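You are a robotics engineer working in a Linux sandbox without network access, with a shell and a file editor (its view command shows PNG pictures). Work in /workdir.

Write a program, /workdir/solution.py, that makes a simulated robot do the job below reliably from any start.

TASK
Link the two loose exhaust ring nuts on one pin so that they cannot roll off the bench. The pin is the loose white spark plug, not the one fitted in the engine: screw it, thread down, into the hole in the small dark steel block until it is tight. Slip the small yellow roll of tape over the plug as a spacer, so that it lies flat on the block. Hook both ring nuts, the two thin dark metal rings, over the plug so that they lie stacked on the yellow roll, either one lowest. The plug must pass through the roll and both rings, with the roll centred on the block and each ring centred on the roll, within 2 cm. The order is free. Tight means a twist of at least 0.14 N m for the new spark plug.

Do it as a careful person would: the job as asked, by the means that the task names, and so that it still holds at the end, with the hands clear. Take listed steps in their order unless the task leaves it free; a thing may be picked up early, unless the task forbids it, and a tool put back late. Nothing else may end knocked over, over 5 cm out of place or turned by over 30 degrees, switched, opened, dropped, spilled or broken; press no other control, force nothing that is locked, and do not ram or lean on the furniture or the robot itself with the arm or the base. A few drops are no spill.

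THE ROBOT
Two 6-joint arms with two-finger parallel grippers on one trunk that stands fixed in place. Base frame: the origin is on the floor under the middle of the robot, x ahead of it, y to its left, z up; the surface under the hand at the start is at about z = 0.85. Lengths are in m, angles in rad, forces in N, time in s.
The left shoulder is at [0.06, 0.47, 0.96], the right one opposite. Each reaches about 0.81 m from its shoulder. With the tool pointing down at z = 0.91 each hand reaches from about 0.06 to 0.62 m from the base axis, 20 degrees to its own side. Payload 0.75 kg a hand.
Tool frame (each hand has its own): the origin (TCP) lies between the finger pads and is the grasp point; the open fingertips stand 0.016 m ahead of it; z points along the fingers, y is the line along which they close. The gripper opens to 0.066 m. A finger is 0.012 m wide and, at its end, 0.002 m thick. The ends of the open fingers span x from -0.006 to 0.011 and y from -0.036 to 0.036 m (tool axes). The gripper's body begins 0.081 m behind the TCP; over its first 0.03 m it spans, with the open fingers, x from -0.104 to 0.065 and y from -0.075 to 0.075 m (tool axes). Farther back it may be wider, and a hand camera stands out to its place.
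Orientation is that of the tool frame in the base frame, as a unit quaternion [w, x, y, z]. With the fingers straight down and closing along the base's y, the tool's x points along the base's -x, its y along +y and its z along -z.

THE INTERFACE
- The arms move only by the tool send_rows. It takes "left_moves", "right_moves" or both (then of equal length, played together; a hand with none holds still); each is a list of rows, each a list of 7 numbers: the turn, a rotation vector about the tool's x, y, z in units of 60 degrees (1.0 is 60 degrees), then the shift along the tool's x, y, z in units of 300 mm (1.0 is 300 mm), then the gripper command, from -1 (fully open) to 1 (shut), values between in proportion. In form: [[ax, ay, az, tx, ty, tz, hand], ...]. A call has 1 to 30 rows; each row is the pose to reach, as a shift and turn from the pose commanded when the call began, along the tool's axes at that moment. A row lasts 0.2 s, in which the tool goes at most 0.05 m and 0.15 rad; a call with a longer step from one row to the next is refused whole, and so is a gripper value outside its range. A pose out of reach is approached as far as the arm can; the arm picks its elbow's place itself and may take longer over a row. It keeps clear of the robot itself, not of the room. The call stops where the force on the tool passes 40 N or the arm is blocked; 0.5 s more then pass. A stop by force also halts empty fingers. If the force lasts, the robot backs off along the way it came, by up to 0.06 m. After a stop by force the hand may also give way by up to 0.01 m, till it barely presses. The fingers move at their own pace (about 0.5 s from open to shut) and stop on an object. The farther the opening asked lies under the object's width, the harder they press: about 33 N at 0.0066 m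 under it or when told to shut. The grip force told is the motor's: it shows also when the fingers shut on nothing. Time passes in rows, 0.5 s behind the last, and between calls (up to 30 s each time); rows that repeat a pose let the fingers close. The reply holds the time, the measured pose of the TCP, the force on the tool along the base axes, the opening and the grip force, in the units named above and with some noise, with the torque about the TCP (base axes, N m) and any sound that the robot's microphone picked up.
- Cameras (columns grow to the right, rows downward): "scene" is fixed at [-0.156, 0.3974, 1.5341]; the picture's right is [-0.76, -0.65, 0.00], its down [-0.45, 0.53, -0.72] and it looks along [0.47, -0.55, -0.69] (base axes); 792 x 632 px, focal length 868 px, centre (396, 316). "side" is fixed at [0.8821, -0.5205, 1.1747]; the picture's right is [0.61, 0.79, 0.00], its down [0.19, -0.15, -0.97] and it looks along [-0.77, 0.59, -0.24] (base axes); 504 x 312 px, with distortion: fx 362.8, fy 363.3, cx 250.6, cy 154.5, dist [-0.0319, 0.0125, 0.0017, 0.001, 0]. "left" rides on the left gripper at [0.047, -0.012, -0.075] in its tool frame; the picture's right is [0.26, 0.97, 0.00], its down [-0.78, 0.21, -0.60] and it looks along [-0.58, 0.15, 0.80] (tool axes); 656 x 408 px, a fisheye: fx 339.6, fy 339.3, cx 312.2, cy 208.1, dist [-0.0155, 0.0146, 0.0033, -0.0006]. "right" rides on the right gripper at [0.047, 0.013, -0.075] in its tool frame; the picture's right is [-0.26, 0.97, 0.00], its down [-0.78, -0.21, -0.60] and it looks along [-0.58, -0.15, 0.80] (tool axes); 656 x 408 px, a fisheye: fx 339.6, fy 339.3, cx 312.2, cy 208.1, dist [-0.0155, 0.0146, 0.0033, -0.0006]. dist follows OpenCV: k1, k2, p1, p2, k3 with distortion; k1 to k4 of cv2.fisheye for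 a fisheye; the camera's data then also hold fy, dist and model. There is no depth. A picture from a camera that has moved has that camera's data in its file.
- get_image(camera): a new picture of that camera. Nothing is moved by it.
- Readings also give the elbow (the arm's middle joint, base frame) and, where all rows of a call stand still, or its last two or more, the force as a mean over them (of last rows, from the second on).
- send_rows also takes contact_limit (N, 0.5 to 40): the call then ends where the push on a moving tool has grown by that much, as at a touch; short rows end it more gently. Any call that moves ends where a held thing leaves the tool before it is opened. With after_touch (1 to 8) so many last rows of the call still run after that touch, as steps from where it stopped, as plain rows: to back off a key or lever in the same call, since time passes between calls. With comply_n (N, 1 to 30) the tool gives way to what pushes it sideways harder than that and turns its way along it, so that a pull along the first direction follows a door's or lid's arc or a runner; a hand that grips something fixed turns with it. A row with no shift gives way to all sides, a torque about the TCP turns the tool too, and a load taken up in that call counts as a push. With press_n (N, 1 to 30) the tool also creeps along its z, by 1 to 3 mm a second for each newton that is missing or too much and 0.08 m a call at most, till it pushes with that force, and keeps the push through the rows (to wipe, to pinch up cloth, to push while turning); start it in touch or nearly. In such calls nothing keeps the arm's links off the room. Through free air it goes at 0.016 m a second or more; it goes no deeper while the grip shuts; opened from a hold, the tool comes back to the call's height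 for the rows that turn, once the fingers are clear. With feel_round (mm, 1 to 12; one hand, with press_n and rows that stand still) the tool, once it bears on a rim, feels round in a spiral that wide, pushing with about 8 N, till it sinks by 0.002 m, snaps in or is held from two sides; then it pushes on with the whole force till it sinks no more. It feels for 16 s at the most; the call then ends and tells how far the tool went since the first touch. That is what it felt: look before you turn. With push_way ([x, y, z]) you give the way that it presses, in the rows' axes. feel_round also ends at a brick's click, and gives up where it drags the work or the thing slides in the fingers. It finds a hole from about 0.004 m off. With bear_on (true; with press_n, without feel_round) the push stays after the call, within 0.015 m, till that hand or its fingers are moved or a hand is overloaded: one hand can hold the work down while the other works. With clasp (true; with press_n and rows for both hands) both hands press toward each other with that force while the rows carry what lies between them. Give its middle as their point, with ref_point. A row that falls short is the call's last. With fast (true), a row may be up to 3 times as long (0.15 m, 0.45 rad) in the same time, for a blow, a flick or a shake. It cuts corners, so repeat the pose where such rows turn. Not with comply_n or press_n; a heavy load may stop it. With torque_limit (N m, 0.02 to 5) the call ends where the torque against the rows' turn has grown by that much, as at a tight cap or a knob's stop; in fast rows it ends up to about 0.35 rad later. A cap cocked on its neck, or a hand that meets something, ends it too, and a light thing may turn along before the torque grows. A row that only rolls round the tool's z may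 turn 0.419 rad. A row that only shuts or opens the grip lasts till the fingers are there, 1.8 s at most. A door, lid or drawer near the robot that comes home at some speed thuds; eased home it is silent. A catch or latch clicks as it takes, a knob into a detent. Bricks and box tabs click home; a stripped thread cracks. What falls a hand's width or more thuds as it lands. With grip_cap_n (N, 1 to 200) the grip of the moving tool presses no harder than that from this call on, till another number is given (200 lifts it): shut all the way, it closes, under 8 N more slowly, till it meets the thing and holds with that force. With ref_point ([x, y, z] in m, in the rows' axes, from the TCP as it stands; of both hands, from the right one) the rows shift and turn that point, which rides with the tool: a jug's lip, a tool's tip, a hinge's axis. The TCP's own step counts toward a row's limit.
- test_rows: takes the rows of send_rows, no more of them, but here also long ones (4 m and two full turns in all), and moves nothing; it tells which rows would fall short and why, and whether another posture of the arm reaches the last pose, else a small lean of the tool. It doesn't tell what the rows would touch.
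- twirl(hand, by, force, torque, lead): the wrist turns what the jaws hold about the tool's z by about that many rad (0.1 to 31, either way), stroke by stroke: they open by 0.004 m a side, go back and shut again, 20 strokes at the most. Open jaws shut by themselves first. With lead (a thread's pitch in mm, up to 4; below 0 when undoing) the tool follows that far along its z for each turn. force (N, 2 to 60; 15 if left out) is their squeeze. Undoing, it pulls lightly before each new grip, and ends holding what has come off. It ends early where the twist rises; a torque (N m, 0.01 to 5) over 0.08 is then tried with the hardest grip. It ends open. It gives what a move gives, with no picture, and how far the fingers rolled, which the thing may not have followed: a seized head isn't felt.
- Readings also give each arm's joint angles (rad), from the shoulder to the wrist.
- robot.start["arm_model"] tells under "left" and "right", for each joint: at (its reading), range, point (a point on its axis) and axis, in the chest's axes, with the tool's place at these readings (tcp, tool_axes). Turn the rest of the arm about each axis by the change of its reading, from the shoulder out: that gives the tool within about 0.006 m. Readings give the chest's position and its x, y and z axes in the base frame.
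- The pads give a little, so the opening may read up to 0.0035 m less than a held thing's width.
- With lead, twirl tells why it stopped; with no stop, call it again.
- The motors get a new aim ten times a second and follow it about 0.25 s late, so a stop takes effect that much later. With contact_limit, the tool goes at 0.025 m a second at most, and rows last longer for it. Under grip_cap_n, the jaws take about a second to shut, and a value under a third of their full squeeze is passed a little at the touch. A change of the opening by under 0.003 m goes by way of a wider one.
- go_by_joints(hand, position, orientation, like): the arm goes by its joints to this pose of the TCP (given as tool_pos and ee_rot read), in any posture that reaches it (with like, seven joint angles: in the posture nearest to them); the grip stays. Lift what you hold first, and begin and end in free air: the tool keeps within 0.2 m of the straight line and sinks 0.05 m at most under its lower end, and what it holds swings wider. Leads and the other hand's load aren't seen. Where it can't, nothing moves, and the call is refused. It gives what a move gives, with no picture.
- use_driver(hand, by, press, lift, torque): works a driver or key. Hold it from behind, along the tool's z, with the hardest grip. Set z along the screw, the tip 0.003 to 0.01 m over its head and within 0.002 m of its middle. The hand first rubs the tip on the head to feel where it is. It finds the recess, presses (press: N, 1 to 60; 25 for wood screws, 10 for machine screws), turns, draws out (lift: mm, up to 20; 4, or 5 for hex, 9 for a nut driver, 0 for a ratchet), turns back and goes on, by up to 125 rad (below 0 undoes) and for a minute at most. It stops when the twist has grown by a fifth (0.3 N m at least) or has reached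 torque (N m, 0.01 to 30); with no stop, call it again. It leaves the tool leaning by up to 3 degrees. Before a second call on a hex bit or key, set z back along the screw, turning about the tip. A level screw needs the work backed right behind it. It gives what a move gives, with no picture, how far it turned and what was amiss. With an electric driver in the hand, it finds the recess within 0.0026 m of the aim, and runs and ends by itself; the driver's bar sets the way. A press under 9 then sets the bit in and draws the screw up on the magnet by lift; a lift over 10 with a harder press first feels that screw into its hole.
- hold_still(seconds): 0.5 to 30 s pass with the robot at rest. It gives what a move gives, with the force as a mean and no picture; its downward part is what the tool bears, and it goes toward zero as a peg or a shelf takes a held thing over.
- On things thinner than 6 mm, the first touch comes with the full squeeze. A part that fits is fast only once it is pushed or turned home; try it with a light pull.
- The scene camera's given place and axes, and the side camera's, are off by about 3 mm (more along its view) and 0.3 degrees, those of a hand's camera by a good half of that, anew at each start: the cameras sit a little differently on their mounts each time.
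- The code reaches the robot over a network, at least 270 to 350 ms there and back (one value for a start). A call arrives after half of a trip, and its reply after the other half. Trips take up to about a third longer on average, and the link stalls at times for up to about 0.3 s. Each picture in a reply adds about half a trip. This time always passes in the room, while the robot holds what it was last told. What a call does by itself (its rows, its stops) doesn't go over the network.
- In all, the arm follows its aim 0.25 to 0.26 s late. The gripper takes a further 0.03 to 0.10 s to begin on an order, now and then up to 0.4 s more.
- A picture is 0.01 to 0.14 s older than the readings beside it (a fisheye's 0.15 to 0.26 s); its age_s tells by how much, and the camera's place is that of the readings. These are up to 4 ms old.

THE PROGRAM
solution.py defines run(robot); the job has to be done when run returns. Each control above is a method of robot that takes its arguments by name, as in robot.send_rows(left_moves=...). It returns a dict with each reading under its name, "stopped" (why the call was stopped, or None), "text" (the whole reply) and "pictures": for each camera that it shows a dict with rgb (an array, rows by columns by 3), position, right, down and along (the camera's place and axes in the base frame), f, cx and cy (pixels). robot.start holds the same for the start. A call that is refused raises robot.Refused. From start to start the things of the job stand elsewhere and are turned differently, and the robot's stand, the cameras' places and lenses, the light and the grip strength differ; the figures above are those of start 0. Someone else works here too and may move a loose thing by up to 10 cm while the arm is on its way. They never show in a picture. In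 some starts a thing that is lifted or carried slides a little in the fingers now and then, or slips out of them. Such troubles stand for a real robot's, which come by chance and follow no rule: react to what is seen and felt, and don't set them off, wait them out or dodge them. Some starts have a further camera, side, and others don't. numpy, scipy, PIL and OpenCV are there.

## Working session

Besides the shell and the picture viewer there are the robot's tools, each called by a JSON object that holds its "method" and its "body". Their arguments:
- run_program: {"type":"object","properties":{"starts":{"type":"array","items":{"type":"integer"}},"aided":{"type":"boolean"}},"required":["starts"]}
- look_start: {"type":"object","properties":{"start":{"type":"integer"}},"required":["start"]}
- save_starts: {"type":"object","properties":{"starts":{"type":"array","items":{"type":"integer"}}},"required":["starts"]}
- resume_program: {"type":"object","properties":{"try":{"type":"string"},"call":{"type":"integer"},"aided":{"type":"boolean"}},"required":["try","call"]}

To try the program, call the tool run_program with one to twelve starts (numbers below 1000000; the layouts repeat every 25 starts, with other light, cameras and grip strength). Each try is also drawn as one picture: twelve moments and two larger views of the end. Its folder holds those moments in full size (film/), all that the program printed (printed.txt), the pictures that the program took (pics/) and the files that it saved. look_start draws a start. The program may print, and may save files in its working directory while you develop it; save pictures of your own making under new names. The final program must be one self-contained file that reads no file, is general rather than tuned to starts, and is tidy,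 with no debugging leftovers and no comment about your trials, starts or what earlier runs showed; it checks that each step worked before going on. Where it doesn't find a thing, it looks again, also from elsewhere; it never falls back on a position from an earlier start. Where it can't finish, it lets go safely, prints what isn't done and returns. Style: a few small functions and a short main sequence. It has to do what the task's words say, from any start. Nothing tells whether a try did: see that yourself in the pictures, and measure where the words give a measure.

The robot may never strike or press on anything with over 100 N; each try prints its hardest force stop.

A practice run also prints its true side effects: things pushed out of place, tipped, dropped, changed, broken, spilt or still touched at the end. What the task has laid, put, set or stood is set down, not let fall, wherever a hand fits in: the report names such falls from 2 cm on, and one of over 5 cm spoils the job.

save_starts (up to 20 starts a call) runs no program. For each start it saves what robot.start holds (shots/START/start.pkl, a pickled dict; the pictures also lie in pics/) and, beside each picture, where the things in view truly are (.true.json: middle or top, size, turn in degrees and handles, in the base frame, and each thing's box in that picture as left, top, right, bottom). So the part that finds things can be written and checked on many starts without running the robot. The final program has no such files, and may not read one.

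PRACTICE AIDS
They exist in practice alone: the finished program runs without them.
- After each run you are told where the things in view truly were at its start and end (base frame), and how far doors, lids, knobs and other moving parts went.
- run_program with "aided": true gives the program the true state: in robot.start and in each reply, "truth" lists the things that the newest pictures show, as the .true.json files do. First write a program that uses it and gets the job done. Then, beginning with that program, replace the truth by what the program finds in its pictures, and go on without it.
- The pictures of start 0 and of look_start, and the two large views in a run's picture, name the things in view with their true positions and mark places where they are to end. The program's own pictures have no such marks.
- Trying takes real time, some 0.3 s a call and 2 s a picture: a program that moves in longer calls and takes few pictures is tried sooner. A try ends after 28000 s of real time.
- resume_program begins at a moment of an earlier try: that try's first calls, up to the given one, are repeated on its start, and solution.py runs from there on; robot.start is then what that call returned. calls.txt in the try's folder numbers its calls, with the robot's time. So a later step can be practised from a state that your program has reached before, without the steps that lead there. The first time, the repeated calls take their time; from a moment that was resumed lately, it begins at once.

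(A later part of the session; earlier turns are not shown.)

View /workdir/dev/ends026.png

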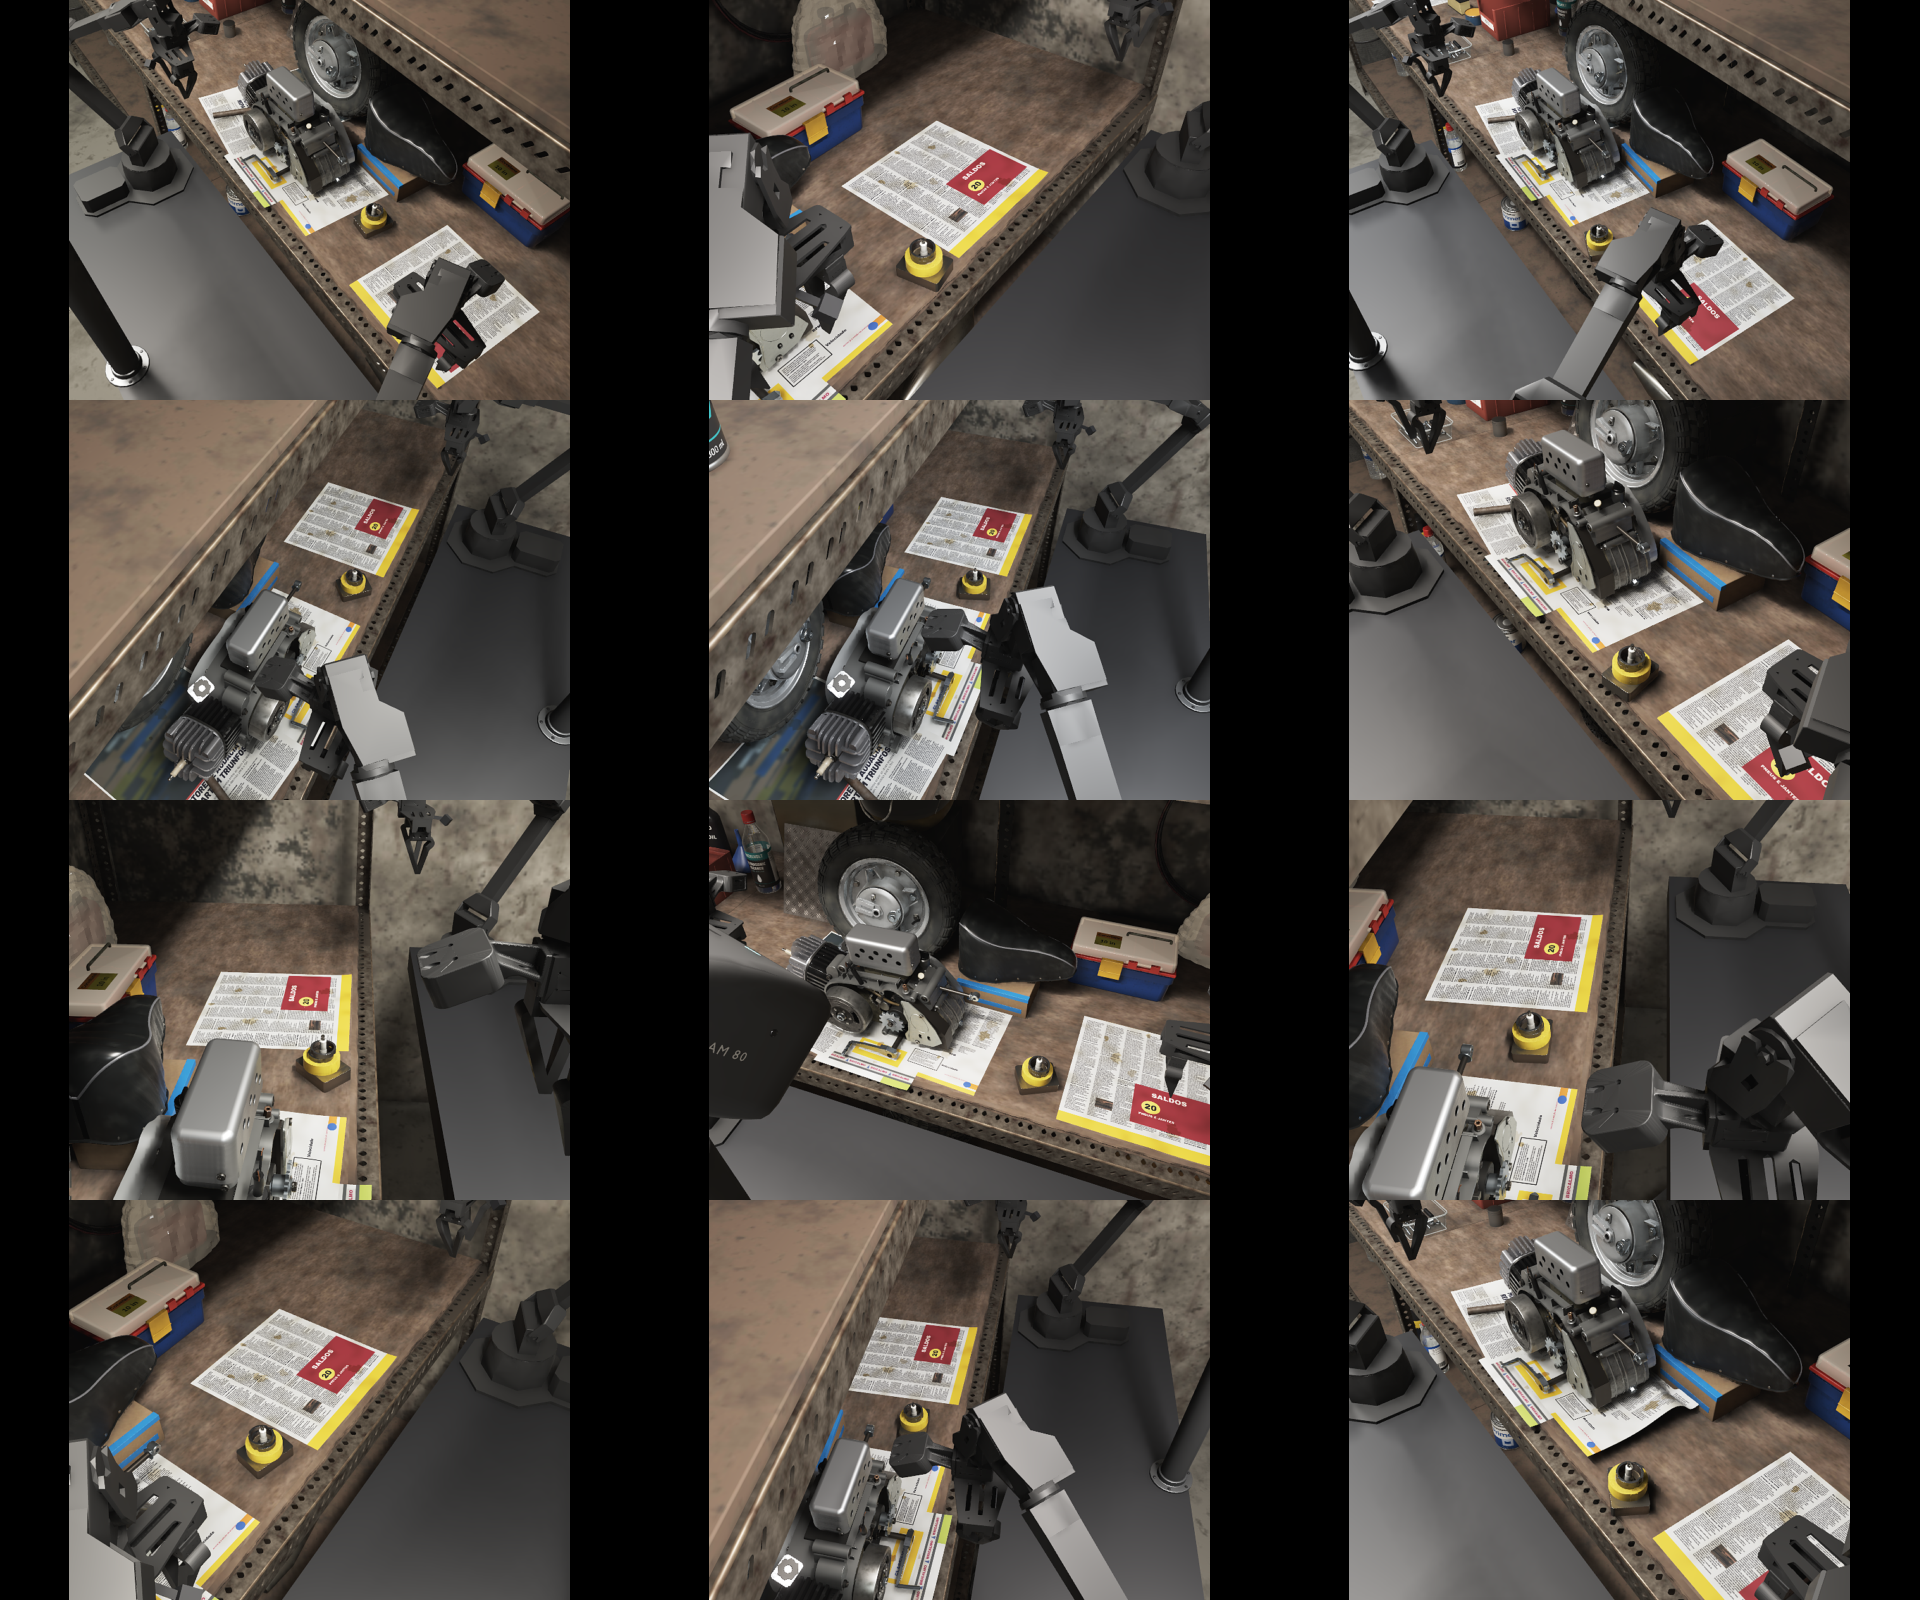

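{"method": "run_program", "body": {"starts": [112,113,114,115,116,117,118,119,120,121,122,123]}}

```text
start 112: the program ran to its end; ended at 625 s after 280 calls; force stops 0; side effects: none; picture: runs/027_start112/film.png
truly, at the start (base frame, m): spark plug stand middle [0.333, -0.052, 0.861], turned -10.0 degrees; insulating tape middle [0.458, -0.275, 0.86], turned -5.0 degrees; exhaust ring nut middle [0.305, 0.061, 0.855], turned 0.0 degrees; exhaust ring nut middle [0.316, 0.14, 0.855], turned 142.0 degrees; oil filler cap middle [0.456, 0.228, 1.029], turned -90.0 degrees; drive sprocket middle [0.339, 0.257, 0.929], turned to 0.0 degrees (shut 0.0, open 360.0); black air filter middle [0.396, 0.287, 1.068], turned -91.0 degrees; air box cover middle [0.397, 0.288, 1.079], turned -91.0 degrees; new spark plug middle [0.34, -0.15, 0.887], turned -90.0 degrees; yellow-edged page middle [0.407, 0.189, 0.85], its own corners [[0.29, 0.341, 0.85], [0.274, 0.051, 0.85], [0.523, 0.037, 0.85], [0.54, 0.327, 0.85]], 100% lying open; gear lever middle [0.316, 0.275, 0.865], turned to -0.0 degrees (shut 0.0, open 24.0); sale page middle [0.424, -0.265, 0.85], its own corners [[0.276, -0.118, 0.85], [0.272, -0.407, 0.854], [0.571, -0.413, 0.85], [0.576, -0.123, 0.85]], 100% lying open; moped engine middle [0.425, 0.32, 0.953], turned -90.0 degrees; advert page middle [0.387, 0.29, 0.85], its own corners [[0.246, 0.408, 0.85], [0.239, 0.183, 0.853], [0.528, 0.172, 0.85], [0.536, 0.397, 0.85]], 100% lying open; flywheel middle [0.341, 0.369, 0.924], turned to 0.4 degrees (shut 0.0, open 360.0); black saddle middle [0.609, 0.055, 0.986], turned -90.0 degrees
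truly, at the end (base frame, m): spark plug stand middle [0.332, -0.053, 0.861], turned -12.0 degrees; insulating tape middle [0.334, -0.052, 0.881], turned 21.0 degrees; exhaust ring nut middle [0.333, -0.055, 0.895], turned 41.0 degrees; exhaust ring nut middle [0.331, -0.053, 0.904], turned 152.0 degrees; air box cover middle [0.397, 0.288, 1.079], turned -91.0 degrees; black air filter middle [0.396, 0.287, 1.068], turned -91.0 degrees; flywheel middle [0.341, 0.369, 0.924], turned to 0.4 degrees (shut 0.0, open 360.0); drive sprocket middle [0.339, 0.257, 0.929], turned to 0.0 degrees (shut 0.0, open 360.0); gear lever middle [0.316, 0.275, 0.865], turned to -0.0 degrees (shut 0.0, open 24.0); oil filler cap middle [0.456, 0.228, 1.029], turned -90.0 degrees; moped engine middle [0.425, 0.32, 0.953], turned -90.0 degrees; sale page middle [0.424, -0.265, 0.85], its own corners [[0.276, -0.118, 0.85], [0.272, -0.407, 0.854], [0.571, -0.413, 0.85], [0.576, -0.123, 0.85]], 100% lying open; advert page middle [0.387, 0.29, 0.85], its own corners [[0.246, 0.408, 0.85], [0.239, 0.183, 0.853], [0.528, 0.173, 0.85], [0.536, 0.397, 0.85]], 100% lying open; rusty footrest bar middle [0.382, 0.527, 0.859], turned -90.0 degrees; brake arm middle [0.562, 0.343, 1.033], turned to -0.0 degrees (shut 0.0, open 25.0); yellow-edged page middle [0.407, 0.189, 0.85], its own corners [[0.29, 0.341, 0.85], [0.274, 0.051, 0.85], [0.523, 0.037, 0.85], [0.54, 0.327, 0.85]], 100% lying open
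truly, parts that move: drive sprocket turns from 0 (shut) to 360 (open) degrees: 0 at the start, 0 to 0 on the way, 0 at the end; gear lever turns from 0 (shut) to 24 (open) degrees: -0 at the start, -0 to -0 on the way, -0 at the end; flywheel turns from 0 (shut) to 360 (open) degrees: 0.4 at the start, 0.4 to 0.4 on the way, 0.4 at the end; brake arm turns from 0 (shut) to 25 (open) degrees: -0 at the start, -0 to -0 on the way, -0 at the end; right red clip turns from 0 (shut) to 80 (open) degrees: -0 at the start, -0 to -0 on the way, -0 at the end; left red clip turns from 0 (shut) to 80 (open) degrees: -0 at the start, -0 to -0 on the way, -0 at the end; yellow latch turns from 0 (shut) to 80 (open) degrees: -0 at the start, -0 to -0 on the way, -0 at the end; tool box lid turns from 0 (shut) to 100 (open) degrees: -0 at the start, -0 to -0 on the way, -0 at the end
Done.

start 113: the program ran to its end; ended at 661 s after 274 calls; force stops 0; side effects: none; picture: runs/027_start113/film.png
truly, at the start (base frame, m): spark plug stand middle [0.329, -0.114, 0.861], turned -31.0 degrees; insulating tape middle [0.503, -0.304, 0.86], turned 21.0 degrees; exhaust ring nut middle [0.328, -0.003, 0.855], turned 167.0 degrees; exhaust ring nut middle [0.316, 0.04, 0.855], turned 142.0 degrees; old spark plug middle [0.423, 0.436, 0.969], turned -84.0 degrees; new spark plug middle [0.34, -0.25, 0.887], turned -90.0 degrees; rusty footrest bar middle [0.382, 0.427, 0.859], turned -90.0 degrees; air box cover middle [0.397, 0.188, 1.079], turned -91.0 degrees; black air filter middle [0.396, 0.187, 1.068], turned -91.0 degrees; flywheel middle [0.341, 0.269, 0.924], turned to 0.4 degrees (shut 0.0, open 360.0); brake arm middle [0.562, 0.243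, 1.033], turned to -0.0 degrees (shut 0.0, open 25.0); headline page middle [0.463, 0.396, 0.85], its own corners [[0.303, 0.568, 0.852], [0.258, 0.282, 0.85], [0.623, 0.224, 0.85], [0.668, 0.51, 0.854]], 100% lying open; front wheel middle [0.622, 0.294, 1.029], turned -90.0 degrees; sale page middle [0.424, -0.365, 0.85], its own corners [[0.276, -0.218, 0.85], [0.271, -0.507, 0.854], [0.571, -0.513, 0.85], [0.576, -0.223, 0.85]], 100% lying open; moped engine middle [0.425, 0.22, 0.953], turned -90.0 degrees; oil filler cap middle [0.456, 0.128, 1.029], turned -90.0 degrees
truly, at the end (base frame, m): spark plug stand middle [0.331, -0.115, 0.861], turned -43.0 degrees; insulating tape middle [0.333, -0.115, 0.881], turned 58.0 degrees; exhaust ring nut middle [0.333, -0.115, 0.895], turned 127.0 degrees; exhaust ring nut middle [0.331, -0.116, 0.904], turned 138.0 degrees; air box cover middle [0.397, 0.188, 1.079], turned -91.0 degrees; black air filter middle [0.395, 0.187, 1.068], turned -91.0 degrees; flywheel middle [0.341, 0.269, 0.924], turned to 0.4 degrees (shut 0.0, open 360.0); old spark plug middle [0.423, 0.436, 0.969], turned -84.0 degrees; sale page middle [0.424, -0.365, 0.85], its own corners [[0.276, -0.218, 0.85], [0.271, -0.507, 0.854], [0.571, -0.513, 0.85], [0.576, -0.223, 0.85]], 100% lying open; drive sprocket middle [0.339, 0.157, 0.929], turned to 0.0 degrees (shut 0.0, open 360.0); moped engine middle [0.425, 0.22, 0.953], turned -90.0 degrees; rusty footrest bar middle [0.382, 0.427, 0.859], turned -90.0 degrees; gear lever middle [0.316, 0.175, 0.865], turned to -0.0 degrees (shut 0.0, open 24.0); new spark plug middle [0.331, -0.115, 0.894], turned -78.0 degrees; oil filler cap middle [0.456, 0.128, 1.029], turned -90.0 degrees;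 advert page middle [0.387, 0.19, 0.85], its own corners [[0.246, 0.308, 0.85], [0.239, 0.083, 0.853], [0.528, 0.072, 0.85], [0.536, 0.297, 0.85]], 100% lying open
truly, parts that move: flywheel turns from 0 (shut) to 360 (open) degrees: 0.4 at the start, 0.4 to 0.4 on the way, 0.4 at the end; brake arm turns from 0 (shut) to 25 (open) degrees: -0 at the start, -0 to -0 on the way, -0 at the end; drive sprocket turns from 0 (shut) to 360 (open) degrees: 0 at the start, 0 to 0 on the way, 0 at the end; gear lever turns from 0 (shut) to 24 (open) degrees: -0 at the start, -0 to -0 on the way, -0 at the end; left red clip turns from 0 (shut) to 80 (open) degrees: -0 at the start, -0 to -0 on the way, -0 at the end; yellow latch turns from 0 (shut) to 80 (open) degrees: -0 at the start, -0 to -0 on the way, -0 at the end; right red clip turns from 0 (shut) to 80 (open) degrees: -0 at the start, -0 to -0 on the way, -0 at the end; clear organiser cover turns from 0 (shut) to 85 (open) degrees: -0 at the start, -0 to -0 on the way, -0 at the end
Done.

start 114: the program ran to its end; ended at 643 s after 285 calls; force stops 0; side effects: none; picture: runs/027_start114/film.png
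truly, at the start (base frame, m): spark plug stand middle [0.355, 0.068, 0.861], turned -55.0 degrees; insulating tape middle [0.345, -0.13, 0.86], turned 148.0 degrees; exhaust ring nut middle [0.328, 0.197, 0.855], turned 167.0 degrees; exhaust ring nut middle [0.316, 0.24, 0.855], turned 142.0 degrees; air box cover middle [0.397, 0.388, 1.079], turned -91.0 degrees; oil filler cap middle [0.456, 0.328, 1.029], turned -90.0 degrees; new spark plug middle [0.34, -0.05, 0.887], turned -90.0 degrees; drive sprocket middle [0.339, 0.357, 0.929], turned to 0.0 degrees (shut 0.0, open 360.0); moped engine middle [0.425, 0.42, 0.953], turned -90.0 degrees; yellow-edged page middle [0.407, 0.289, 0.85], its own corners [[0.29, 0.441, 0.85], [0.274, 0.151, 0.85], [0.523, 0.137, 0.85], [0.54, 0.427, 0.85]], 100% lying open; gear lever middle [0.316, 0.375, 0.865], turned to -0.0 degrees (shut 0.0, open 24.0); flywheel middle [0.341, 0.469, 0.924], turned to 0.4 degrees (shut 0.0, open 360.0); sale page middle [0.424, -0.165, 0.85], its own corners [[0.276, -0.018, 0.85], [0.272, -0.307, 0.854], [0.571, -0.313, 0.85], [0.576, -0.023, 0.85]], 100% lying open; advert page middle [0.387, 0.39, 0.85], its own corners [[0.246, 0.508, 0.85], [0.239, 0.283, 0.853], [0.528, 0.273, 0.85], [0.536, 0.497, 0.85]], 100% lying open; brake arm middle [0.562, 0.443, 1.033], turned to -0.0 degrees (shut 0.0, open 25.0); black saddle middle [0.607, 0.154, 0.986], turned -90.0 degrees
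truly, at the end (base frame, m): spark plug stand middle [0.356, 0.07, 0.861], turned -63.0 degrees; insulating tape middle [0.357, 0.071, 0.881], turned 160.0 degrees; exhaust ring nut middle [0.355, 0.07, 0.895], turned 50.0 degrees; exhaust ring nut middle [0.353, 0.072, 0.904], turned 70.0 degrees; air box cover middle [0.397, 0.388, 1.079], turned -91.0 degrees; oil filler cap middle [0.456, 0.328, 1.029], turned -90.0 degrees; moped engine middle [0.425, 0.42, 0.953], turned -90.0 degrees; advert page middle [0.387, 0.39, 0.85], its own corners [[0.246, 0.508, 0.85], [0.239, 0.283, 0.853], [0.528, 0.273, 0.85], [0.536, 0.497, 0.85]], 100% lying open; yellow-edged page middle [0.407, 0.289, 0.85], its own corners [[0.29, 0.441, 0.85], [0.274, 0.152, 0.85], [0.523, 0.137, 0.85], [0.54, 0.427, 0.85]], 100% lying open; sale page middle [0.424, -0.165, 0.85], its own corners [[0.277, -0.017, 0.85], [0.272, -0.307, 0.854], [0.571, -0.313, 0.85], [0.577, -0.023, 0.85]], 100% lying open; new spark plug middle [0.356, 0.07, 0.894], turned -108.0 degrees
truly, parts that move: drive sprocket turns from 0 (shut) to 360 (open) degrees: 0 at the start, 0 to 0 on the way, 0 at the end; gear lever turns from 0 (shut) to 24 (open) degrees: -0 at the start, -0 to -0 on the way, -0 at the end; flywheel turns from 0 (shut) to 360 (open) degrees: 0.4 at the start, 0.4 to 0.4 on the way, 0.4 at the end; brake arm turns from 0 (shut) to 25 (open) degrees: -0 at the start, -0 to -0 on the way, -0 at the end; yellow latch turns from 0 (shut) to 80 (open) degrees: -0 at the start, -0 to -0 on the way, -0 at the end; left red clip turns from 0 (shut) to 80 (open) degrees: -0 at the start, -0 to -0 on the way, -0 at the end; right red clip turns from 0 (shut) to 80 (open) degrees: -0 at the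 start, -0 to -0 on the way, -0 at the end; tool box lid turns from 0 (shut) to 100 (open) degrees: -0 at the start, -0 to -0 on the way, -0 at the end
Done.

start 115: the program ran to its end; ended at 610 s after 275 calls; force stops 0; side effects: none; picture: runs/027_start115/film.png
truly, at the start (base frame, m): spark plug stand middle [0.334, -0.137, 0.861], turned 110.0 degrees; insulating tape middle [0.455, -0.162, 0.859], turned 2.0 degrees; exhaust ring nut middle [0.328, -0.003, 0.855], turned 167.0 degrees; exhaust ring nut middle [0.316, 0.04, 0.855], turned 142.0 degrees; new spark plug middle [0.34, -0.25, 0.887], turned -90.0 degrees; black air filter middle [0.396, 0.187, 1.068], turned -91.0 degrees; air box cover middle [0.397, 0.188, 1.079], turned -91.0 degrees; drive sprocket middle [0.339, 0.157, 0.929], turned to 0.0 degrees (shut 0.0, open 360.0); oil filler cap middle [0.456, 0.128, 1.029], turned -90.0 degrees; gear lever middle [0.316, 0.175, 0.865], turned to -0.0 degrees (shut 0.0, open 24.0); yellow-edged page middle [0.407, 0.089, 0.85], its own corners [[0.29, 0.241, 0.85], [0.274, -0.048, 0.85], [0.523, -0.063, 0.85], [0.54, 0.227, 0.85]], 100% lying open; sale page middle [0.424, -0.365, 0.85], its own corners [[0.276, -0.218, 0.85], [0.272, -0.507, 0.854], [0.571, -0.513, 0.85], [0.576, -0.223, 0.85]], 100% lying open; moped engine middle [0.425, 0.22, 0.953], turned -90.0 degrees; flywheel middle [0.341, 0.269, 0.924], turned to 0.4 degrees (shut 0.0, open 360.0); advert page middle [0.387, 0.19, 0.85], its own corners [[0.246, 0.308, 0.85], [0.239, 0.083, 0.853], [0.528, 0.073, 0.85], [0.536, 0.297, 0.85]], 100% lying open; black saddle middle [0.607, -0.045, 0.986], turned -90.0 degrees
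truly, at the end (base frame, m): spark plug stand middle [0.332, -0.139, 0.861], turned 102.0 degrees; insulating tape middle [0.333, -0.14, 0.881], turned -5.0 degrees; exhaust ring nut middle [0.334, -0.14, 0.895], turned 124.0 degrees; exhaust ring nut middle [0.335, -0.14, 0.904], turned 137.0 degrees; air box cover middle [0.396, 0.188, 1.079], turned -91.0 degrees; black air filter middle [0.395, 0.188, 1.068], turned -91.0 degrees; flywheel middle [0.341, 0.269, 0.924], turned to 0.4 degrees (shut 0.0, open 360.0); old spark plug middle [0.423, 0.436, 0.969], turned -84.0 degrees; sale page middle [0.424, -0.365, 0.85], its own corners [[0.276, -0.217, 0.85], [0.272, -0.507, 0.854], [0.571, -0.513, 0.85], [0.576, -0.223, 0.85]], 100% lying open; drive sprocket middle [0.339, 0.157, 0.929], turned to 0.0 degrees (shut 0.0, open 360.0); new spark plug middle [0.332, -0.139, 0.894], turned -95.0 degrees; moped engine middle [0.425, 0.22, 0.953], turned -90.0 degrees; gear lever middle [0.316, 0.175, 0.865], turned to -0.0 degrees (shut 0.0, open 24.0); rusty footrest bar middle [0.382, 0.427, 0.859], turned -90.0 degrees; oil filler cap middle [0.456, 0.128, 1.029], turned -90.0 degrees; advert page middle [0.387, 0.19, 0.85], its own corners [[0.246, 0.308, 0.85], [0.239, 0.083, 0.853], [0.528, 0.072, 0.85], [0.536, 0.297, 0.85]], 100% lying open
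truly, parts that move: drive sprocket turns from 0 (shut) to 360 (open) degrees: 0 at the start, 0 to 0 on the way, 0 at the end; gear lever turns from 0 (shut) to 24 (open) degrees: -0 at the start, -0 to -0 on the way, -0 at the end; flywheel turns from 0 (shut) to 360 (open) degrees: 0.4 at the start, 0.4 to 0.4 on the way, 0.4 at the end; brake arm turns from 0 (shut) to 25 (open) degrees: -0 at the start, -0 to -0 on the way, -0 at the end; left red clip turns from 0 (shut) to 80 (open) degrees: -0 at the start, -0 to -0 on the way, -0 at the end; yellow latch turns from 0 (shut) to 80 (open) degrees: -0 at the start, -0 to -0 on the way, -0 at the end; clear organiser cover turns from 0 (shut) to 85 (open) degrees: -0 at the start, -0 to -0 on the way, -0 at the end; tool box lid turns from 0 (shut) to 100 (open) degrees: -0 at the start, -0 to -0 on the way, -0 at the end
Done.

start 116: the program ran to its end; ended at 1019 s after 464 calls; force stops 0; side effects: none; picture: runs/027_start116/film.png
truly, at the start (base frame, m): spark plug stand middle [0.421, -0.026, 0.861], turned -129.0 degrees; insulating tape middle [0.426, -0.214, 0.86], turned -66.0 degrees; exhaust ring nut middle [0.289, 0.05, 0.854], turned 11.0 degrees; exhaust ring nut middle [0.295, 0.127, 0.855], turned -99.0 degrees; new spark plug middle [0.34, -0.15, 0.887], turned -90.0 degrees; oil filler cap middle [0.456, 0.228, 1.029], turned -90.0 degrees; drive sprocket middle [0.339, 0.257, 0.929], turned to 0.0 degrees (shut 0.0, open 360.0); black air filter middle [0.396, 0.287, 1.068], turned -91.0 degrees; air box cover middle [0.397, 0.288, 1.079], turned -91.0 degrees; yellow-edged page middle [0.407, 0.189, 0.85], its own corners [[0.29, 0.341, 0.85], [0.274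, 0.051, 0.85], [0.523, 0.037, 0.85], [0.54, 0.327, 0.85]], 100% lying open; sale page middle [0.424, -0.265, 0.85], its own corners [[0.276, -0.118, 0.85], [0.272, -0.407, 0.854], [0.571, -0.413, 0.85], [0.576, -0.123, 0.85]], 100% lying open; gear lever middle [0.316, 0.275, 0.865], turned to -0.0 degrees (shut 0.0, open 24.0); moped engine middle [0.425, 0.32, 0.953], turned -90.0 degrees; advert page middle [0.387, 0.29, 0.85], its own corners [[0.246, 0.408, 0.85], [0.239, 0.183, 0.853], [0.528, 0.173, 0.85], [0.536, 0.397, 0.85]], 100% lying open; black saddle middle [0.61, 0.055, 0.986], turned -91.0 degrees; flywheel middle [0.341, 0.369, 0.924], turned to 0.4 degrees (shut 0.0, open 360.0)
truly, at the end (base frame, m): spark plug stand middle [0.422, -0.028, 0.861], turned -142.0 degrees; insulating tape middle [0.423, -0.027, 0.881], turned -64.0 degrees; exhaust ring nut middle [0.424, -0.026, 0.895], turned 26.0 degrees; exhaust ring nut middle [0.42, -0.029, 0.904], turned -96.0 degrees; air box cover middle [0.397, 0.288, 1.079], turned -91.0 degrees; black air filter middle [0.396, 0.287, 1.068], turned -91.0 degrees; flywheel middle [0.341, 0.369, 0.924], turned to 0.4 degrees (shut 0.0, open 360.0); drive sprocket middle [0.339, 0.257, 0.929], turned to 0.0 degrees (shut 0.0, open 360.0); gear lever middle [0.316, 0.275, 0.865], turned to -0.0 degrees (shut 0.0, open 24.0); oil filler cap middle [0.456, 0.228, 1.029], turned -90.0 degrees; moped engine middle [0.425, 0.32, 0.953], turned -90.0 degrees; sale page middle [0.424, -0.265, 0.85], its own corners [[0.276, -0.118, 0.85], [0.272, -0.407, 0.854], [0.571, -0.413, 0.85], [0.576, -0.123, 0.85]], 100% lying open; advert page middle [0.387, 0.29, 0.85], its own corners [[0.246, 0.408, 0.85], [0.239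, 0.183, 0.853], [0.528, 0.173, 0.85], [0.536, 0.397, 0.85]], 100% lying open; rusty footrest bar middle [0.382, 0.527, 0.859], turned -90.0 degrees; brake arm middle [0.562, 0.343, 1.033], turned to -0.0 degrees (shut 0.0, open 25.0); yellow-edged page middle [0.407, 0.189, 0.85], its own corners [[0.29, 0.341, 0.85], [0.274, 0.051, 0.85], [0.523, 0.037, 0.85], [0.54, 0.327, 0.85]], 100% lying open
truly, parts that move: drive sprocket turns from 0 (shut) to 360 (open) degrees: 0 at the start, 0 to 0 on the way, 0 at the end; gear lever turns from 0 (shut) to 24 (open) degrees: -0 at the start, -0 to -0 on the way, -0 at the end; flywheel turns from 0 (shut) to 360 (open) degrees: 0.4 at the start, 0.4 to 0.4 on the way, 0.4 at the end; brake arm turns from 0 (shut) to 25 (open) degrees: -0 at the start, -0 to -0 on the way, -0 at the end; right red clip turns from 0 (shut) to 80 (open) degrees: -0 at the start, -0 to -0 on the way, -0 at the end; left red clip turns from 0 (shut) to 80 (open) degrees: -0 at the start, -0 to -0 on the way, -0 at the end; yellow latch turns from 0 (shut) to 80 (open) degrees: -0 at the start, -0 to -0 on the way, -0 at the end; tool box lid turns from 0 (shut) to 100 (open) degrees: -0 at the start, -0 to -0 on the way, -0 at the end
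Setback: the fingers have missed the plug's flats
Done.

start 117: the program ran to its end; ended at 606 s after 280 calls; force stops 0; side effects: none; picture: runs/027_start117/film.png
truly, at the start (base frame, m): spark plug stand middle [0.322, -0.047, 0.861], turned 22.0 degrees; insulating tape middle [0.452, -0.212, 0.86], turned 44.0 degrees; exhaust ring nut middle [0.283, 0.059, 0.854], turned 72.0 degrees; exhaust ring nut middle [0.298, 0.137, 0.855], turned 102.0 degrees; oil filler cap middle [0.456, 0.228, 1.029], turned -90.0 degrees; drive sprocket middle [0.339, 0.257, 0.929], turned to 0.0 degrees (shut 0.0, open 360.0); black air filter middle [0.396, 0.287, 1.068], turned -91.0 degrees; new spark plug middle [0.34, -0.15, 0.887], turned -90.0 degrees; air box cover middle [0.397, 0.288, 1.079], turned -91.0 degrees; yellow-edged page middle [0.407, 0.189, 0.85], its own corners [[0.29, 0.341, 0.85], [0.274, 0.052, 0.85], [0.523, 0.037, 0.85], [0.54, 0.327, 0.85]], 100% lying open; gear lever middle [0.316, 0.275, 0.865], turned to -0.0 degrees (shut 0.0, open 24.0); sale page middle [0.424, -0.265, 0.85], its own corners [[0.276, -0.118, 0.85], [0.272, -0.407, 0.854], [0.571, -0.413, 0.85], [0.576, -0.123, 0.85]], 100% lying open; moped engine middle [0.425, 0.32, 0.953], turned -90.0 degrees; advert page middle [0.387, 0.29, 0.85], its own corners [[0.246, 0.408, 0.85], [0.239, 0.183, 0.853], [0.528, 0.173, 0.85], [0.536, 0.397, 0.85]], 100% lying open; flywheel middle [0.341, 0.369, 0.924], turned to 0.4 degrees (shut 0.0, open 360.0); black saddle middle [0.615, 0.055, 0.986], turned -91.0 degrees
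truly, at the end (base frame, m): spark plug stand middle [0.323, -0.047, 0.861], turned 11.0 degrees; insulating tape middle [0.324, -0.047, 0.881], turned 72.0 degrees; exhaust ring nut middle [0.322, -0.047, 0.895], turned 52.0 degrees; exhaust ring nut middle [0.324, -0.047, 0.904], turned 93.0 degrees; air box cover middle [0.397, 0.288, 1.079], turned -91.0 degrees; black air filter middle [0.396, 0.287, 1.068], turned -91.0 degrees; flywheel middle [0.341, 0.369, 0.924], turned to 0.4 degrees (shut 0.0, open 360.0); drive sprocket middle [0.339, 0.257, 0.929], turned to 0.0 degrees (shut 0.0, open 360.0); gear lever middle [0.316, 0.275, 0.865], turned to -0.0 degrees (shut 0.0, open 24.0); moped engine middle [0.425, 0.32, 0.953], turned -90.0 degrees; oil filler cap middle [0.456, 0.228, 1.029], turned -90.0 degrees; sale page middle [0.424, -0.265, 0.85], its own corners [[0.276, -0.118, 0.85], [0.272, -0.407, 0.854], [0.571, -0.413, 0.85], [0.576, -0.123, 0.85]], 100% lying open; advert page middle [0.387, 0.29, 0.85], its own corners [[0.246, 0.408, 0.85], [0.239, 0.183, 0.853], [0.528, 0.173, 0.85], [0.536, 0.397, 0.85]], 100% lying open; rusty footrest bar middle [0.382, 0.527, 0.859], turned -90.0 degrees; brake arm middle [0.562, 0.344, 1.033], turned to -0.0 degrees (shut 0.0, open 25.0); yellow-edged page middle [0.407, 0.189, 0.85], its own corners [[0.29, 0.341, 0.85], [0.274, 0.051, 0.85], [0.523, 0.037, 0.85], [0.54, 0.327, 0.85]], 100% lying open
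truly, parts that move: drive sprocket turns from 0 (shut) to 360 (open) degrees: 0 at the start, 0 to 0 on the way, 0 at the end; gear lever turns from 0 (shut) to 24 (open) degrees: -0 at the start, -0 to -0 on the way, -0 at the end; flywheel turns from 0 (shut) to 360 (open) degrees: 0.4 at the start, 0.4 to 0.4 on the way, 0.4 at the end; brake arm turns from 0 (shut) to 25 (open) degrees: -0 at the start, -0 to -0 on the way, -0 at the end; right red clip turns from 0 (shut) to 80 (open) degrees: -0 at the start, -0 to -0 on the way, -0 at the end; left red clip turns from 0 (shut) to 80 (open) degrees: -0 at the start, -0 to -0 on the way, -0 at the end; yellow latch turns from 0 (shut) to 80 (open) degrees: -0 at the start, -0 to -0 on the way, -0 at the end; tool box lid turns from 0 (shut) to 100 (open) degrees: -0 at the start, -0 to -0 on the way, -0 at the end
Done.

start 118: the program ran to its end; ended at 805 s after 337 calls; force stops 0; side effects: none; picture: runs/027_start118/film.png
truly, at the start (base frame, m): spark plug stand middle [0.372, -0.023, 0.861], turned 169.0 degrees; insulating tape middle [0.475, -0.262, 0.86], turned 16.0 degrees; exhaust ring nut middle [0.288, 0.064, 0.855], turned 4.0 degrees; exhaust ring nut middle [0.299, 0.131, 0.855], turned -69.0 degrees; new spark plug middle [0.34, -0.15, 0.887], turned -90.0 degrees; oil filler cap middle [0.456, 0.228, 1.029], turned -90.0 degrees; drive sprocket middle [0.339, 0.257, 0.929], turned to 0.0 degrees (shut 0.0, open 360.0); black air filter middle [0.396, 0.287, 1.068], turned -91.0 degrees; air box cover middle [0.397, 0.288, 1.079], turned -91.0 degrees; sale page middle [0.424, -0.265, 0.85], its own corners [[0.276, -0.118, 0.85], [0.272, -0.407, 0.854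], [0.571, -0.413, 0.85], [0.576, -0.123, 0.85]], 100% lying open; yellow-edged page middle [0.407, 0.189, 0.85], its own corners [[0.29, 0.341, 0.85], [0.274, 0.052, 0.85], [0.523, 0.037, 0.85], [0.54, 0.327, 0.85]], 100% lying open; gear lever middle [0.316, 0.275, 0.865], turned to -0.0 degrees (shut 0.0, open 24.0); moped engine middle [0.425, 0.32, 0.953], turned -90.0 degrees; advert page middle [0.387, 0.29, 0.85], its own corners [[0.246, 0.408, 0.85], [0.239, 0.183, 0.853], [0.528, 0.173, 0.85], [0.536, 0.397, 0.85]], 100% lying open; flywheel middle [0.341, 0.369, 0.924], turned to 0.4 degrees (shut 0.0, open 360.0); black saddle middle [0.61, 0.055, 0.986], turned -91.0 degrees
truly, at the end (base frame, m): spark plug stand middle [0.37, -0.026, 0.861], turned 159.0 degrees; insulating tape middle [0.372, -0.026, 0.881], turned 0.0 degrees; exhaust ring nut middle [0.372, -0.026, 0.895], turned 10.0 degrees; exhaust ring nut middle [0.37, -0.027, 0.904], turned -81.0 degrees; air box cover middle [0.397, 0.288, 1.079], turned -91.0 degrees; black air filter middle [0.396, 0.287, 1.068], turned -91.0 degrees; flywheel middle [0.341, 0.369, 0.924], turned to 0.4 degrees (shut 0.0, open 360.0); drive sprocket middle [0.339, 0.257, 0.929], turned to 0.0 degrees (shut 0.0, open 360.0); gear lever middle [0.316, 0.275, 0.865], turned to -0.0 degrees (shut 0.0, open 24.0); oil filler cap middle [0.456, 0.228, 1.029], turned -90.0 degrees; moped engine middle [0.425, 0.32, 0.953], turned -90.0 degrees; sale page middle [0.424, -0.265, 0.85], its own corners [[0.276, -0.118, 0.85], [0.272, -0.407, 0.854], [0.571, -0.413, 0.85], [0.576, -0.123, 0.85]], 100% lying open; advert page middle [0.387, 0.29, 0.85], its own corners [[0.246, 0.408, 0.85], [0.239, 0.183, 0.853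], [0.528, 0.173, 0.85], [0.536, 0.397, 0.85]], 100% lying open; rusty footrest bar middle [0.382, 0.527, 0.859], turned -90.0 degrees; brake arm middle [0.562, 0.344, 1.033], turned to -0.0 degrees (shut 0.0, open 25.0); yellow-edged page middle [0.407, 0.189, 0.85], its own corners [[0.29, 0.341, 0.85], [0.274, 0.052, 0.85], [0.523, 0.037, 0.85], [0.54, 0.327, 0.85]], 100% lying open
truly, parts that move: drive sprocket turns from 0 (shut) to 360 (open) degrees: 0 at the start, 0 to 0 on the way, 0 at the end; gear lever turns from 0 (shut) to 24 (open) degrees: -0 at the start, -0 to -0 on the way, -0 at the end; flywheel turns from 0 (shut) to 360 (open) degrees: 0.4 at the start, 0.4 to 0.4 on the way, 0.4 at the end; brake arm turns from 0 (shut) to 25 (open) degrees: -0 at the start, -0 to -0 on the way, -0 at the end; right red clip turns from 0 (shut) to 80 (open) degrees: -0 at the start, -0 to -0 on the way, -0 at the end; left red clip turns from 0 (shut) to 80 (open) degrees: -0 at the start, -0 to -0 on the way, -0 at the end; yellow latch turns from 0 (shut) to 80 (open) degrees: -0 at the start, -0 to -0 on the way, -0 at the end; tool box lid turns from 0 (shut) to 100 (open) degrees: -0 at the start, -0 to -0 on the way, -0 at the end
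Setback: the tape has slipped out of the fingers
Done.

start 119: the program ran to its end; ended at 666 s after 276 calls; force stops 0; side effects: none; picture: runs/027_start119/film.png
truly, at the start (base frame, m): spark plug stand middle [0.442, -0.034, 0.861], turned -11.0 degrees; insulating tape middle [0.62, -0.18, 0.86], turned -21.0 degrees; exhaust ring nut middle [0.378, 0.097, 0.855], turned 167.0 degrees; exhaust ring nut middle [0.366, 0.14, 0.855], turned 142.0 degrees; drive sprocket middle [0.389, 0.257, 0.929], turned to 0.0 degrees (shut 0.0, open 360.0); air box cover middle [0.447, 0.288, 1.079], turned -91.0 degrees; new spark plug middle [0.39, -0.15, 0.887], turned -90.0 degrees; oil filler cap middle [0.506, 0.228, 1.029], turned -90.0 degrees; gear lever middle [0.366, 0.275, 0.865], turned to -0.0 degrees (shut 0.0, open 24.0); yellow-edged page middle [0.457, 0.189, 0.85], its own corners [[0.34, 0.341, 0.85], [0.324, 0.052, 0.85], [0.573, 0.037, 0.85], [0.59, 0.327, 0.85]], 100% lying open; moped engine middle [0.475, 0.32, 0.953], turned -90.0 degrees; flywheel middle [0.391, 0.369, 0.924], turned to 0.4 degrees (shut 0.0, open 360.0); advert page middle [0.437, 0.29, 0.85], its own corners [[0.296, 0.408, 0.85], [0.289, 0.183, 0.853], [0.578, 0.173, 0.85], [0.586, 0.397, 0.85]], 100% lying open; sale page middle [0.474, -0.265, 0.85], its own corners [[0.326, -0.118, 0.85], [0.322, -0.407, 0.854], [0.621, -0.413, 0.85], [0.626, -0.123, 0.85]], 100% lying open; black saddle middle [0.657, 0.055, 0.986], turned -90.0 degrees; taped carton middle [0.638, 0.085, 0.881], turned -90.0 degrees
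truly, at the end (base frame, m): spark plug stand middle [0.44, -0.034, 0.861], turned -95.0 degrees; insulating tape middle [0.441, -0.033, 0.881], turned 41.0 degrees; exhaust ring nut middle [0.441, -0.033, 0.895], turned 154.0 degrees; exhaust ring nut middle [0.439, -0.032, 0.904], turned 155.0 degrees; air box cover middle [0.447, 0.288, 1.079], turned -91.0 degrees; black air filter middle [0.446, 0.287, 1.068], turned -91.0 degrees; flywheel middle [0.391, 0.369, 0.924], turned to 0.4 degrees (shut 0.0, open 360.0); drive sprocket middle [0.389, 0.257, 0.929], turned to 0.0 degrees (shut 0.0, open 360.0); gear lever middle [0.366, 0.275, 0.865], turned to -0.0 degrees (shut 0.0, open 24.0); moped engine middle [0.475, 0.32, 0.953], turned -90.0 degrees; oil filler cap middle [0.506, 0.228, 1.029], turned -90.0 degrees; sale page middle [0.474, -0.266, 0.85], its own corners [[0.326, -0.118, 0.85], [0.322, -0.408, 0.854], [0.622, -0.413, 0.85], [0.626, -0.123, 0.85]], 100% lying open; advert page middle [0.437, 0.29, 0.85], its own corners [[0.296, 0.408, 0.85], [0.289, 0.183, 0.853], [0.578, 0.173, 0.85], [0.586, 0.397, 0.85]], 100% lying open; rusty footrest bar middle [0.432, 0.527, 0.859], turned -90.0 degrees
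truly, parts that move: drive sprocket turns from 0 (shut) to 360 (open) degrees: 0 at the start, 0 to 0 on the way, 0 at the end; gear lever turns from 0 (shut) to 24 (open) degrees: -0 at the start, -0 to -0 on the way, -0 at the end; flywheel turns from 0 (shut) to 360 (open) degrees: 0.4 at the start, 0.4 to 0.4 on the way, 0.4 at the end; brake arm turns from 0 (shut) to 25 (open) degrees: -0 at the start, -0 to -0 on the way, -0 at the end; left red clip turns from 0 (shut) to 80 (open) degrees: -0 at the start, -0 to -0 on the way, -0 at the end; right red clip turns from 0 (shut) to 80 (open) degrees: -0 at the start, -0 to -0 on the way, -0 at the end; yellow latch turns from 0 (shut) to 80 (open) degrees: -0 at the start, -0 to -0 on the way, -0 at the end; tool box lid turns from 0 (shut) to 100 (open) degrees: -0 at the start, -0 to -0 on the way, -0 at the end
Done.

start 120: the program ran to its end; ended at 1015 s after 398 calls; force stops 0; side effects: none; picture: runs/027_start120/film.png
truly, at the start (base frame, m): spark plug stand middle [0.454, -0.002, 0.861], turned -120.0 degrees; insulating tape middle [0.506, -0.221, 0.86], turned -53.0 degrees; exhaust ring nut middle [0.378, 0.147, 0.855], turned 167.0 degrees; exhaust ring nut middle [0.366, 0.19, 0.855], turned 142.0 degrees; drive sprocket middle [0.389, 0.307, 0.929], turned to 0.0 degrees (shut 0.0, open 360.0); black air filter middle [0.446, 0.337, 1.068], turned -91.0 degrees; air box cover middle [0.447, 0.338, 1.079], turned -91.0 degrees; new spark plug middle [0.39, -0.1, 0.887], turned -90.0 degrees; oil filler cap middle [0.506, 0.278, 1.029], turned -90.0 degrees; gear lever middle [0.366, 0.325, 0.865], turned to -0.0 degrees (shut 0.0, open 24.0); yellow-edged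 page middle [0.457, 0.239, 0.85], its own corners [[0.34, 0.391, 0.85], [0.324, 0.102, 0.85], [0.573, 0.087, 0.85], [0.59, 0.377, 0.85]], 100% lying open; moped engine middle [0.475, 0.37, 0.953], turned -90.0 degrees; flywheel middle [0.391, 0.419, 0.924], turned to 0.4 degrees (shut 0.0, open 360.0); advert page middle [0.437, 0.34, 0.85], its own corners [[0.296, 0.458, 0.85], [0.289, 0.233, 0.853], [0.578, 0.223, 0.85], [0.586, 0.447, 0.85]], 100% lying open; sale page middle [0.474, -0.215, 0.85], its own corners [[0.326, -0.068, 0.85], [0.322, -0.357, 0.854], [0.621, -0.363, 0.85], [0.626, -0.073, 0.85]], 100% lying open; black saddle middle [0.657, 0.105, 0.986], turned -90.0 degrees
truly, at the end (base frame, m): spark plug stand middle [0.453, -0.003, 0.861], turned -134.0 degrees; insulating tape middle [0.454, -0.003, 0.881], turned -31.0 degrees; exhaust ring nut middle [0.456, 0.008, 0.895], turned 164.0 degrees; exhaust ring nut middle [0.455, -0.001, 0.904], turned 70.0 degrees; air box cover middle [0.446, 0.338, 1.079], turned -91.0 degrees; black air filter middle [0.445, 0.338, 1.068], turned -91.0 degrees; drive sprocket middle [0.389, 0.307, 0.929], turned to 0.0 degrees (shut 0.0, open 360.0); flywheel middle [0.391, 0.419, 0.924], turned to 0.4 degrees (shut 0.0, open 360.0); gear lever middle [0.366, 0.325, 0.865], turned to -0.0 degrees (shut 0.0, open 24.0); oil filler cap middle [0.506, 0.278, 1.029], turned -90.0 degrees; moped engine middle [0.475, 0.37, 0.953], turned -90.0 degrees; advert page middle [0.437, 0.34, 0.85], its own corners [[0.296, 0.458, 0.85], [0.288, 0.233, 0.853], [0.578, 0.223, 0.85], [0.586, 0.447, 0.85]], 100% lying open; sale page middle [0.474, -0.215, 0.85], its own corners [[0.326, -0.068, 0.85], [0.322, -0.358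, 0.854], [0.622, -0.362, 0.85], [0.626, -0.072, 0.85]], 100% lying open; yellow-edged page middle [0.456, 0.24, 0.853], its own corners [[0.341, 0.393, 0.85], [0.323, 0.104, 0.856], [0.559, 0.113, 0.892], [0.591, 0.376, 0.85]], 100% lying open
truly, parts that move: drive sprocket turns from 0 (shut) to 360 (open) degrees: 0 at the start, 0 to 0 on the way, 0 at the end; gear lever turns from 0 (shut) to 24 (open) degrees: -0 at the start, -0 to -0 on the way, -0 at the end; flywheel turns from 0 (shut) to 360 (open) degrees: 0.4 at the start, 0.4 to 0.4 on the way, 0.4 at the end; left red clip turns from 0 (shut) to 80 (open) degrees: -0 at the start, -0 to -0 on the way, -0 at the end; yellow latch turns from 0 (shut) to 80 (open) degrees: -0 at the start, -0 to -0 on the way, -0 at the end; right red clip turns from 0 (shut) to 80 (open) degrees: -0 at the start, -0 to -0 on the way, -0 at the end; tool box lid turns from 0 (shut) to 100 (open) degrees: -0 at the start, -0 to -0 on the way, -0 at the end; clear organiser cover turns from 0 (shut) to 85 (open) degrees: -0 at the start, -0 to -0 on the way, -0 at the end
Setback: the ring does not lie on the stack
Setback: the ring is not where it was
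Done.

start 121: the program ran to its end; ended at 866 s after 378 calls; force stops 0; side effects: none; picture: runs/027_start121/film.png
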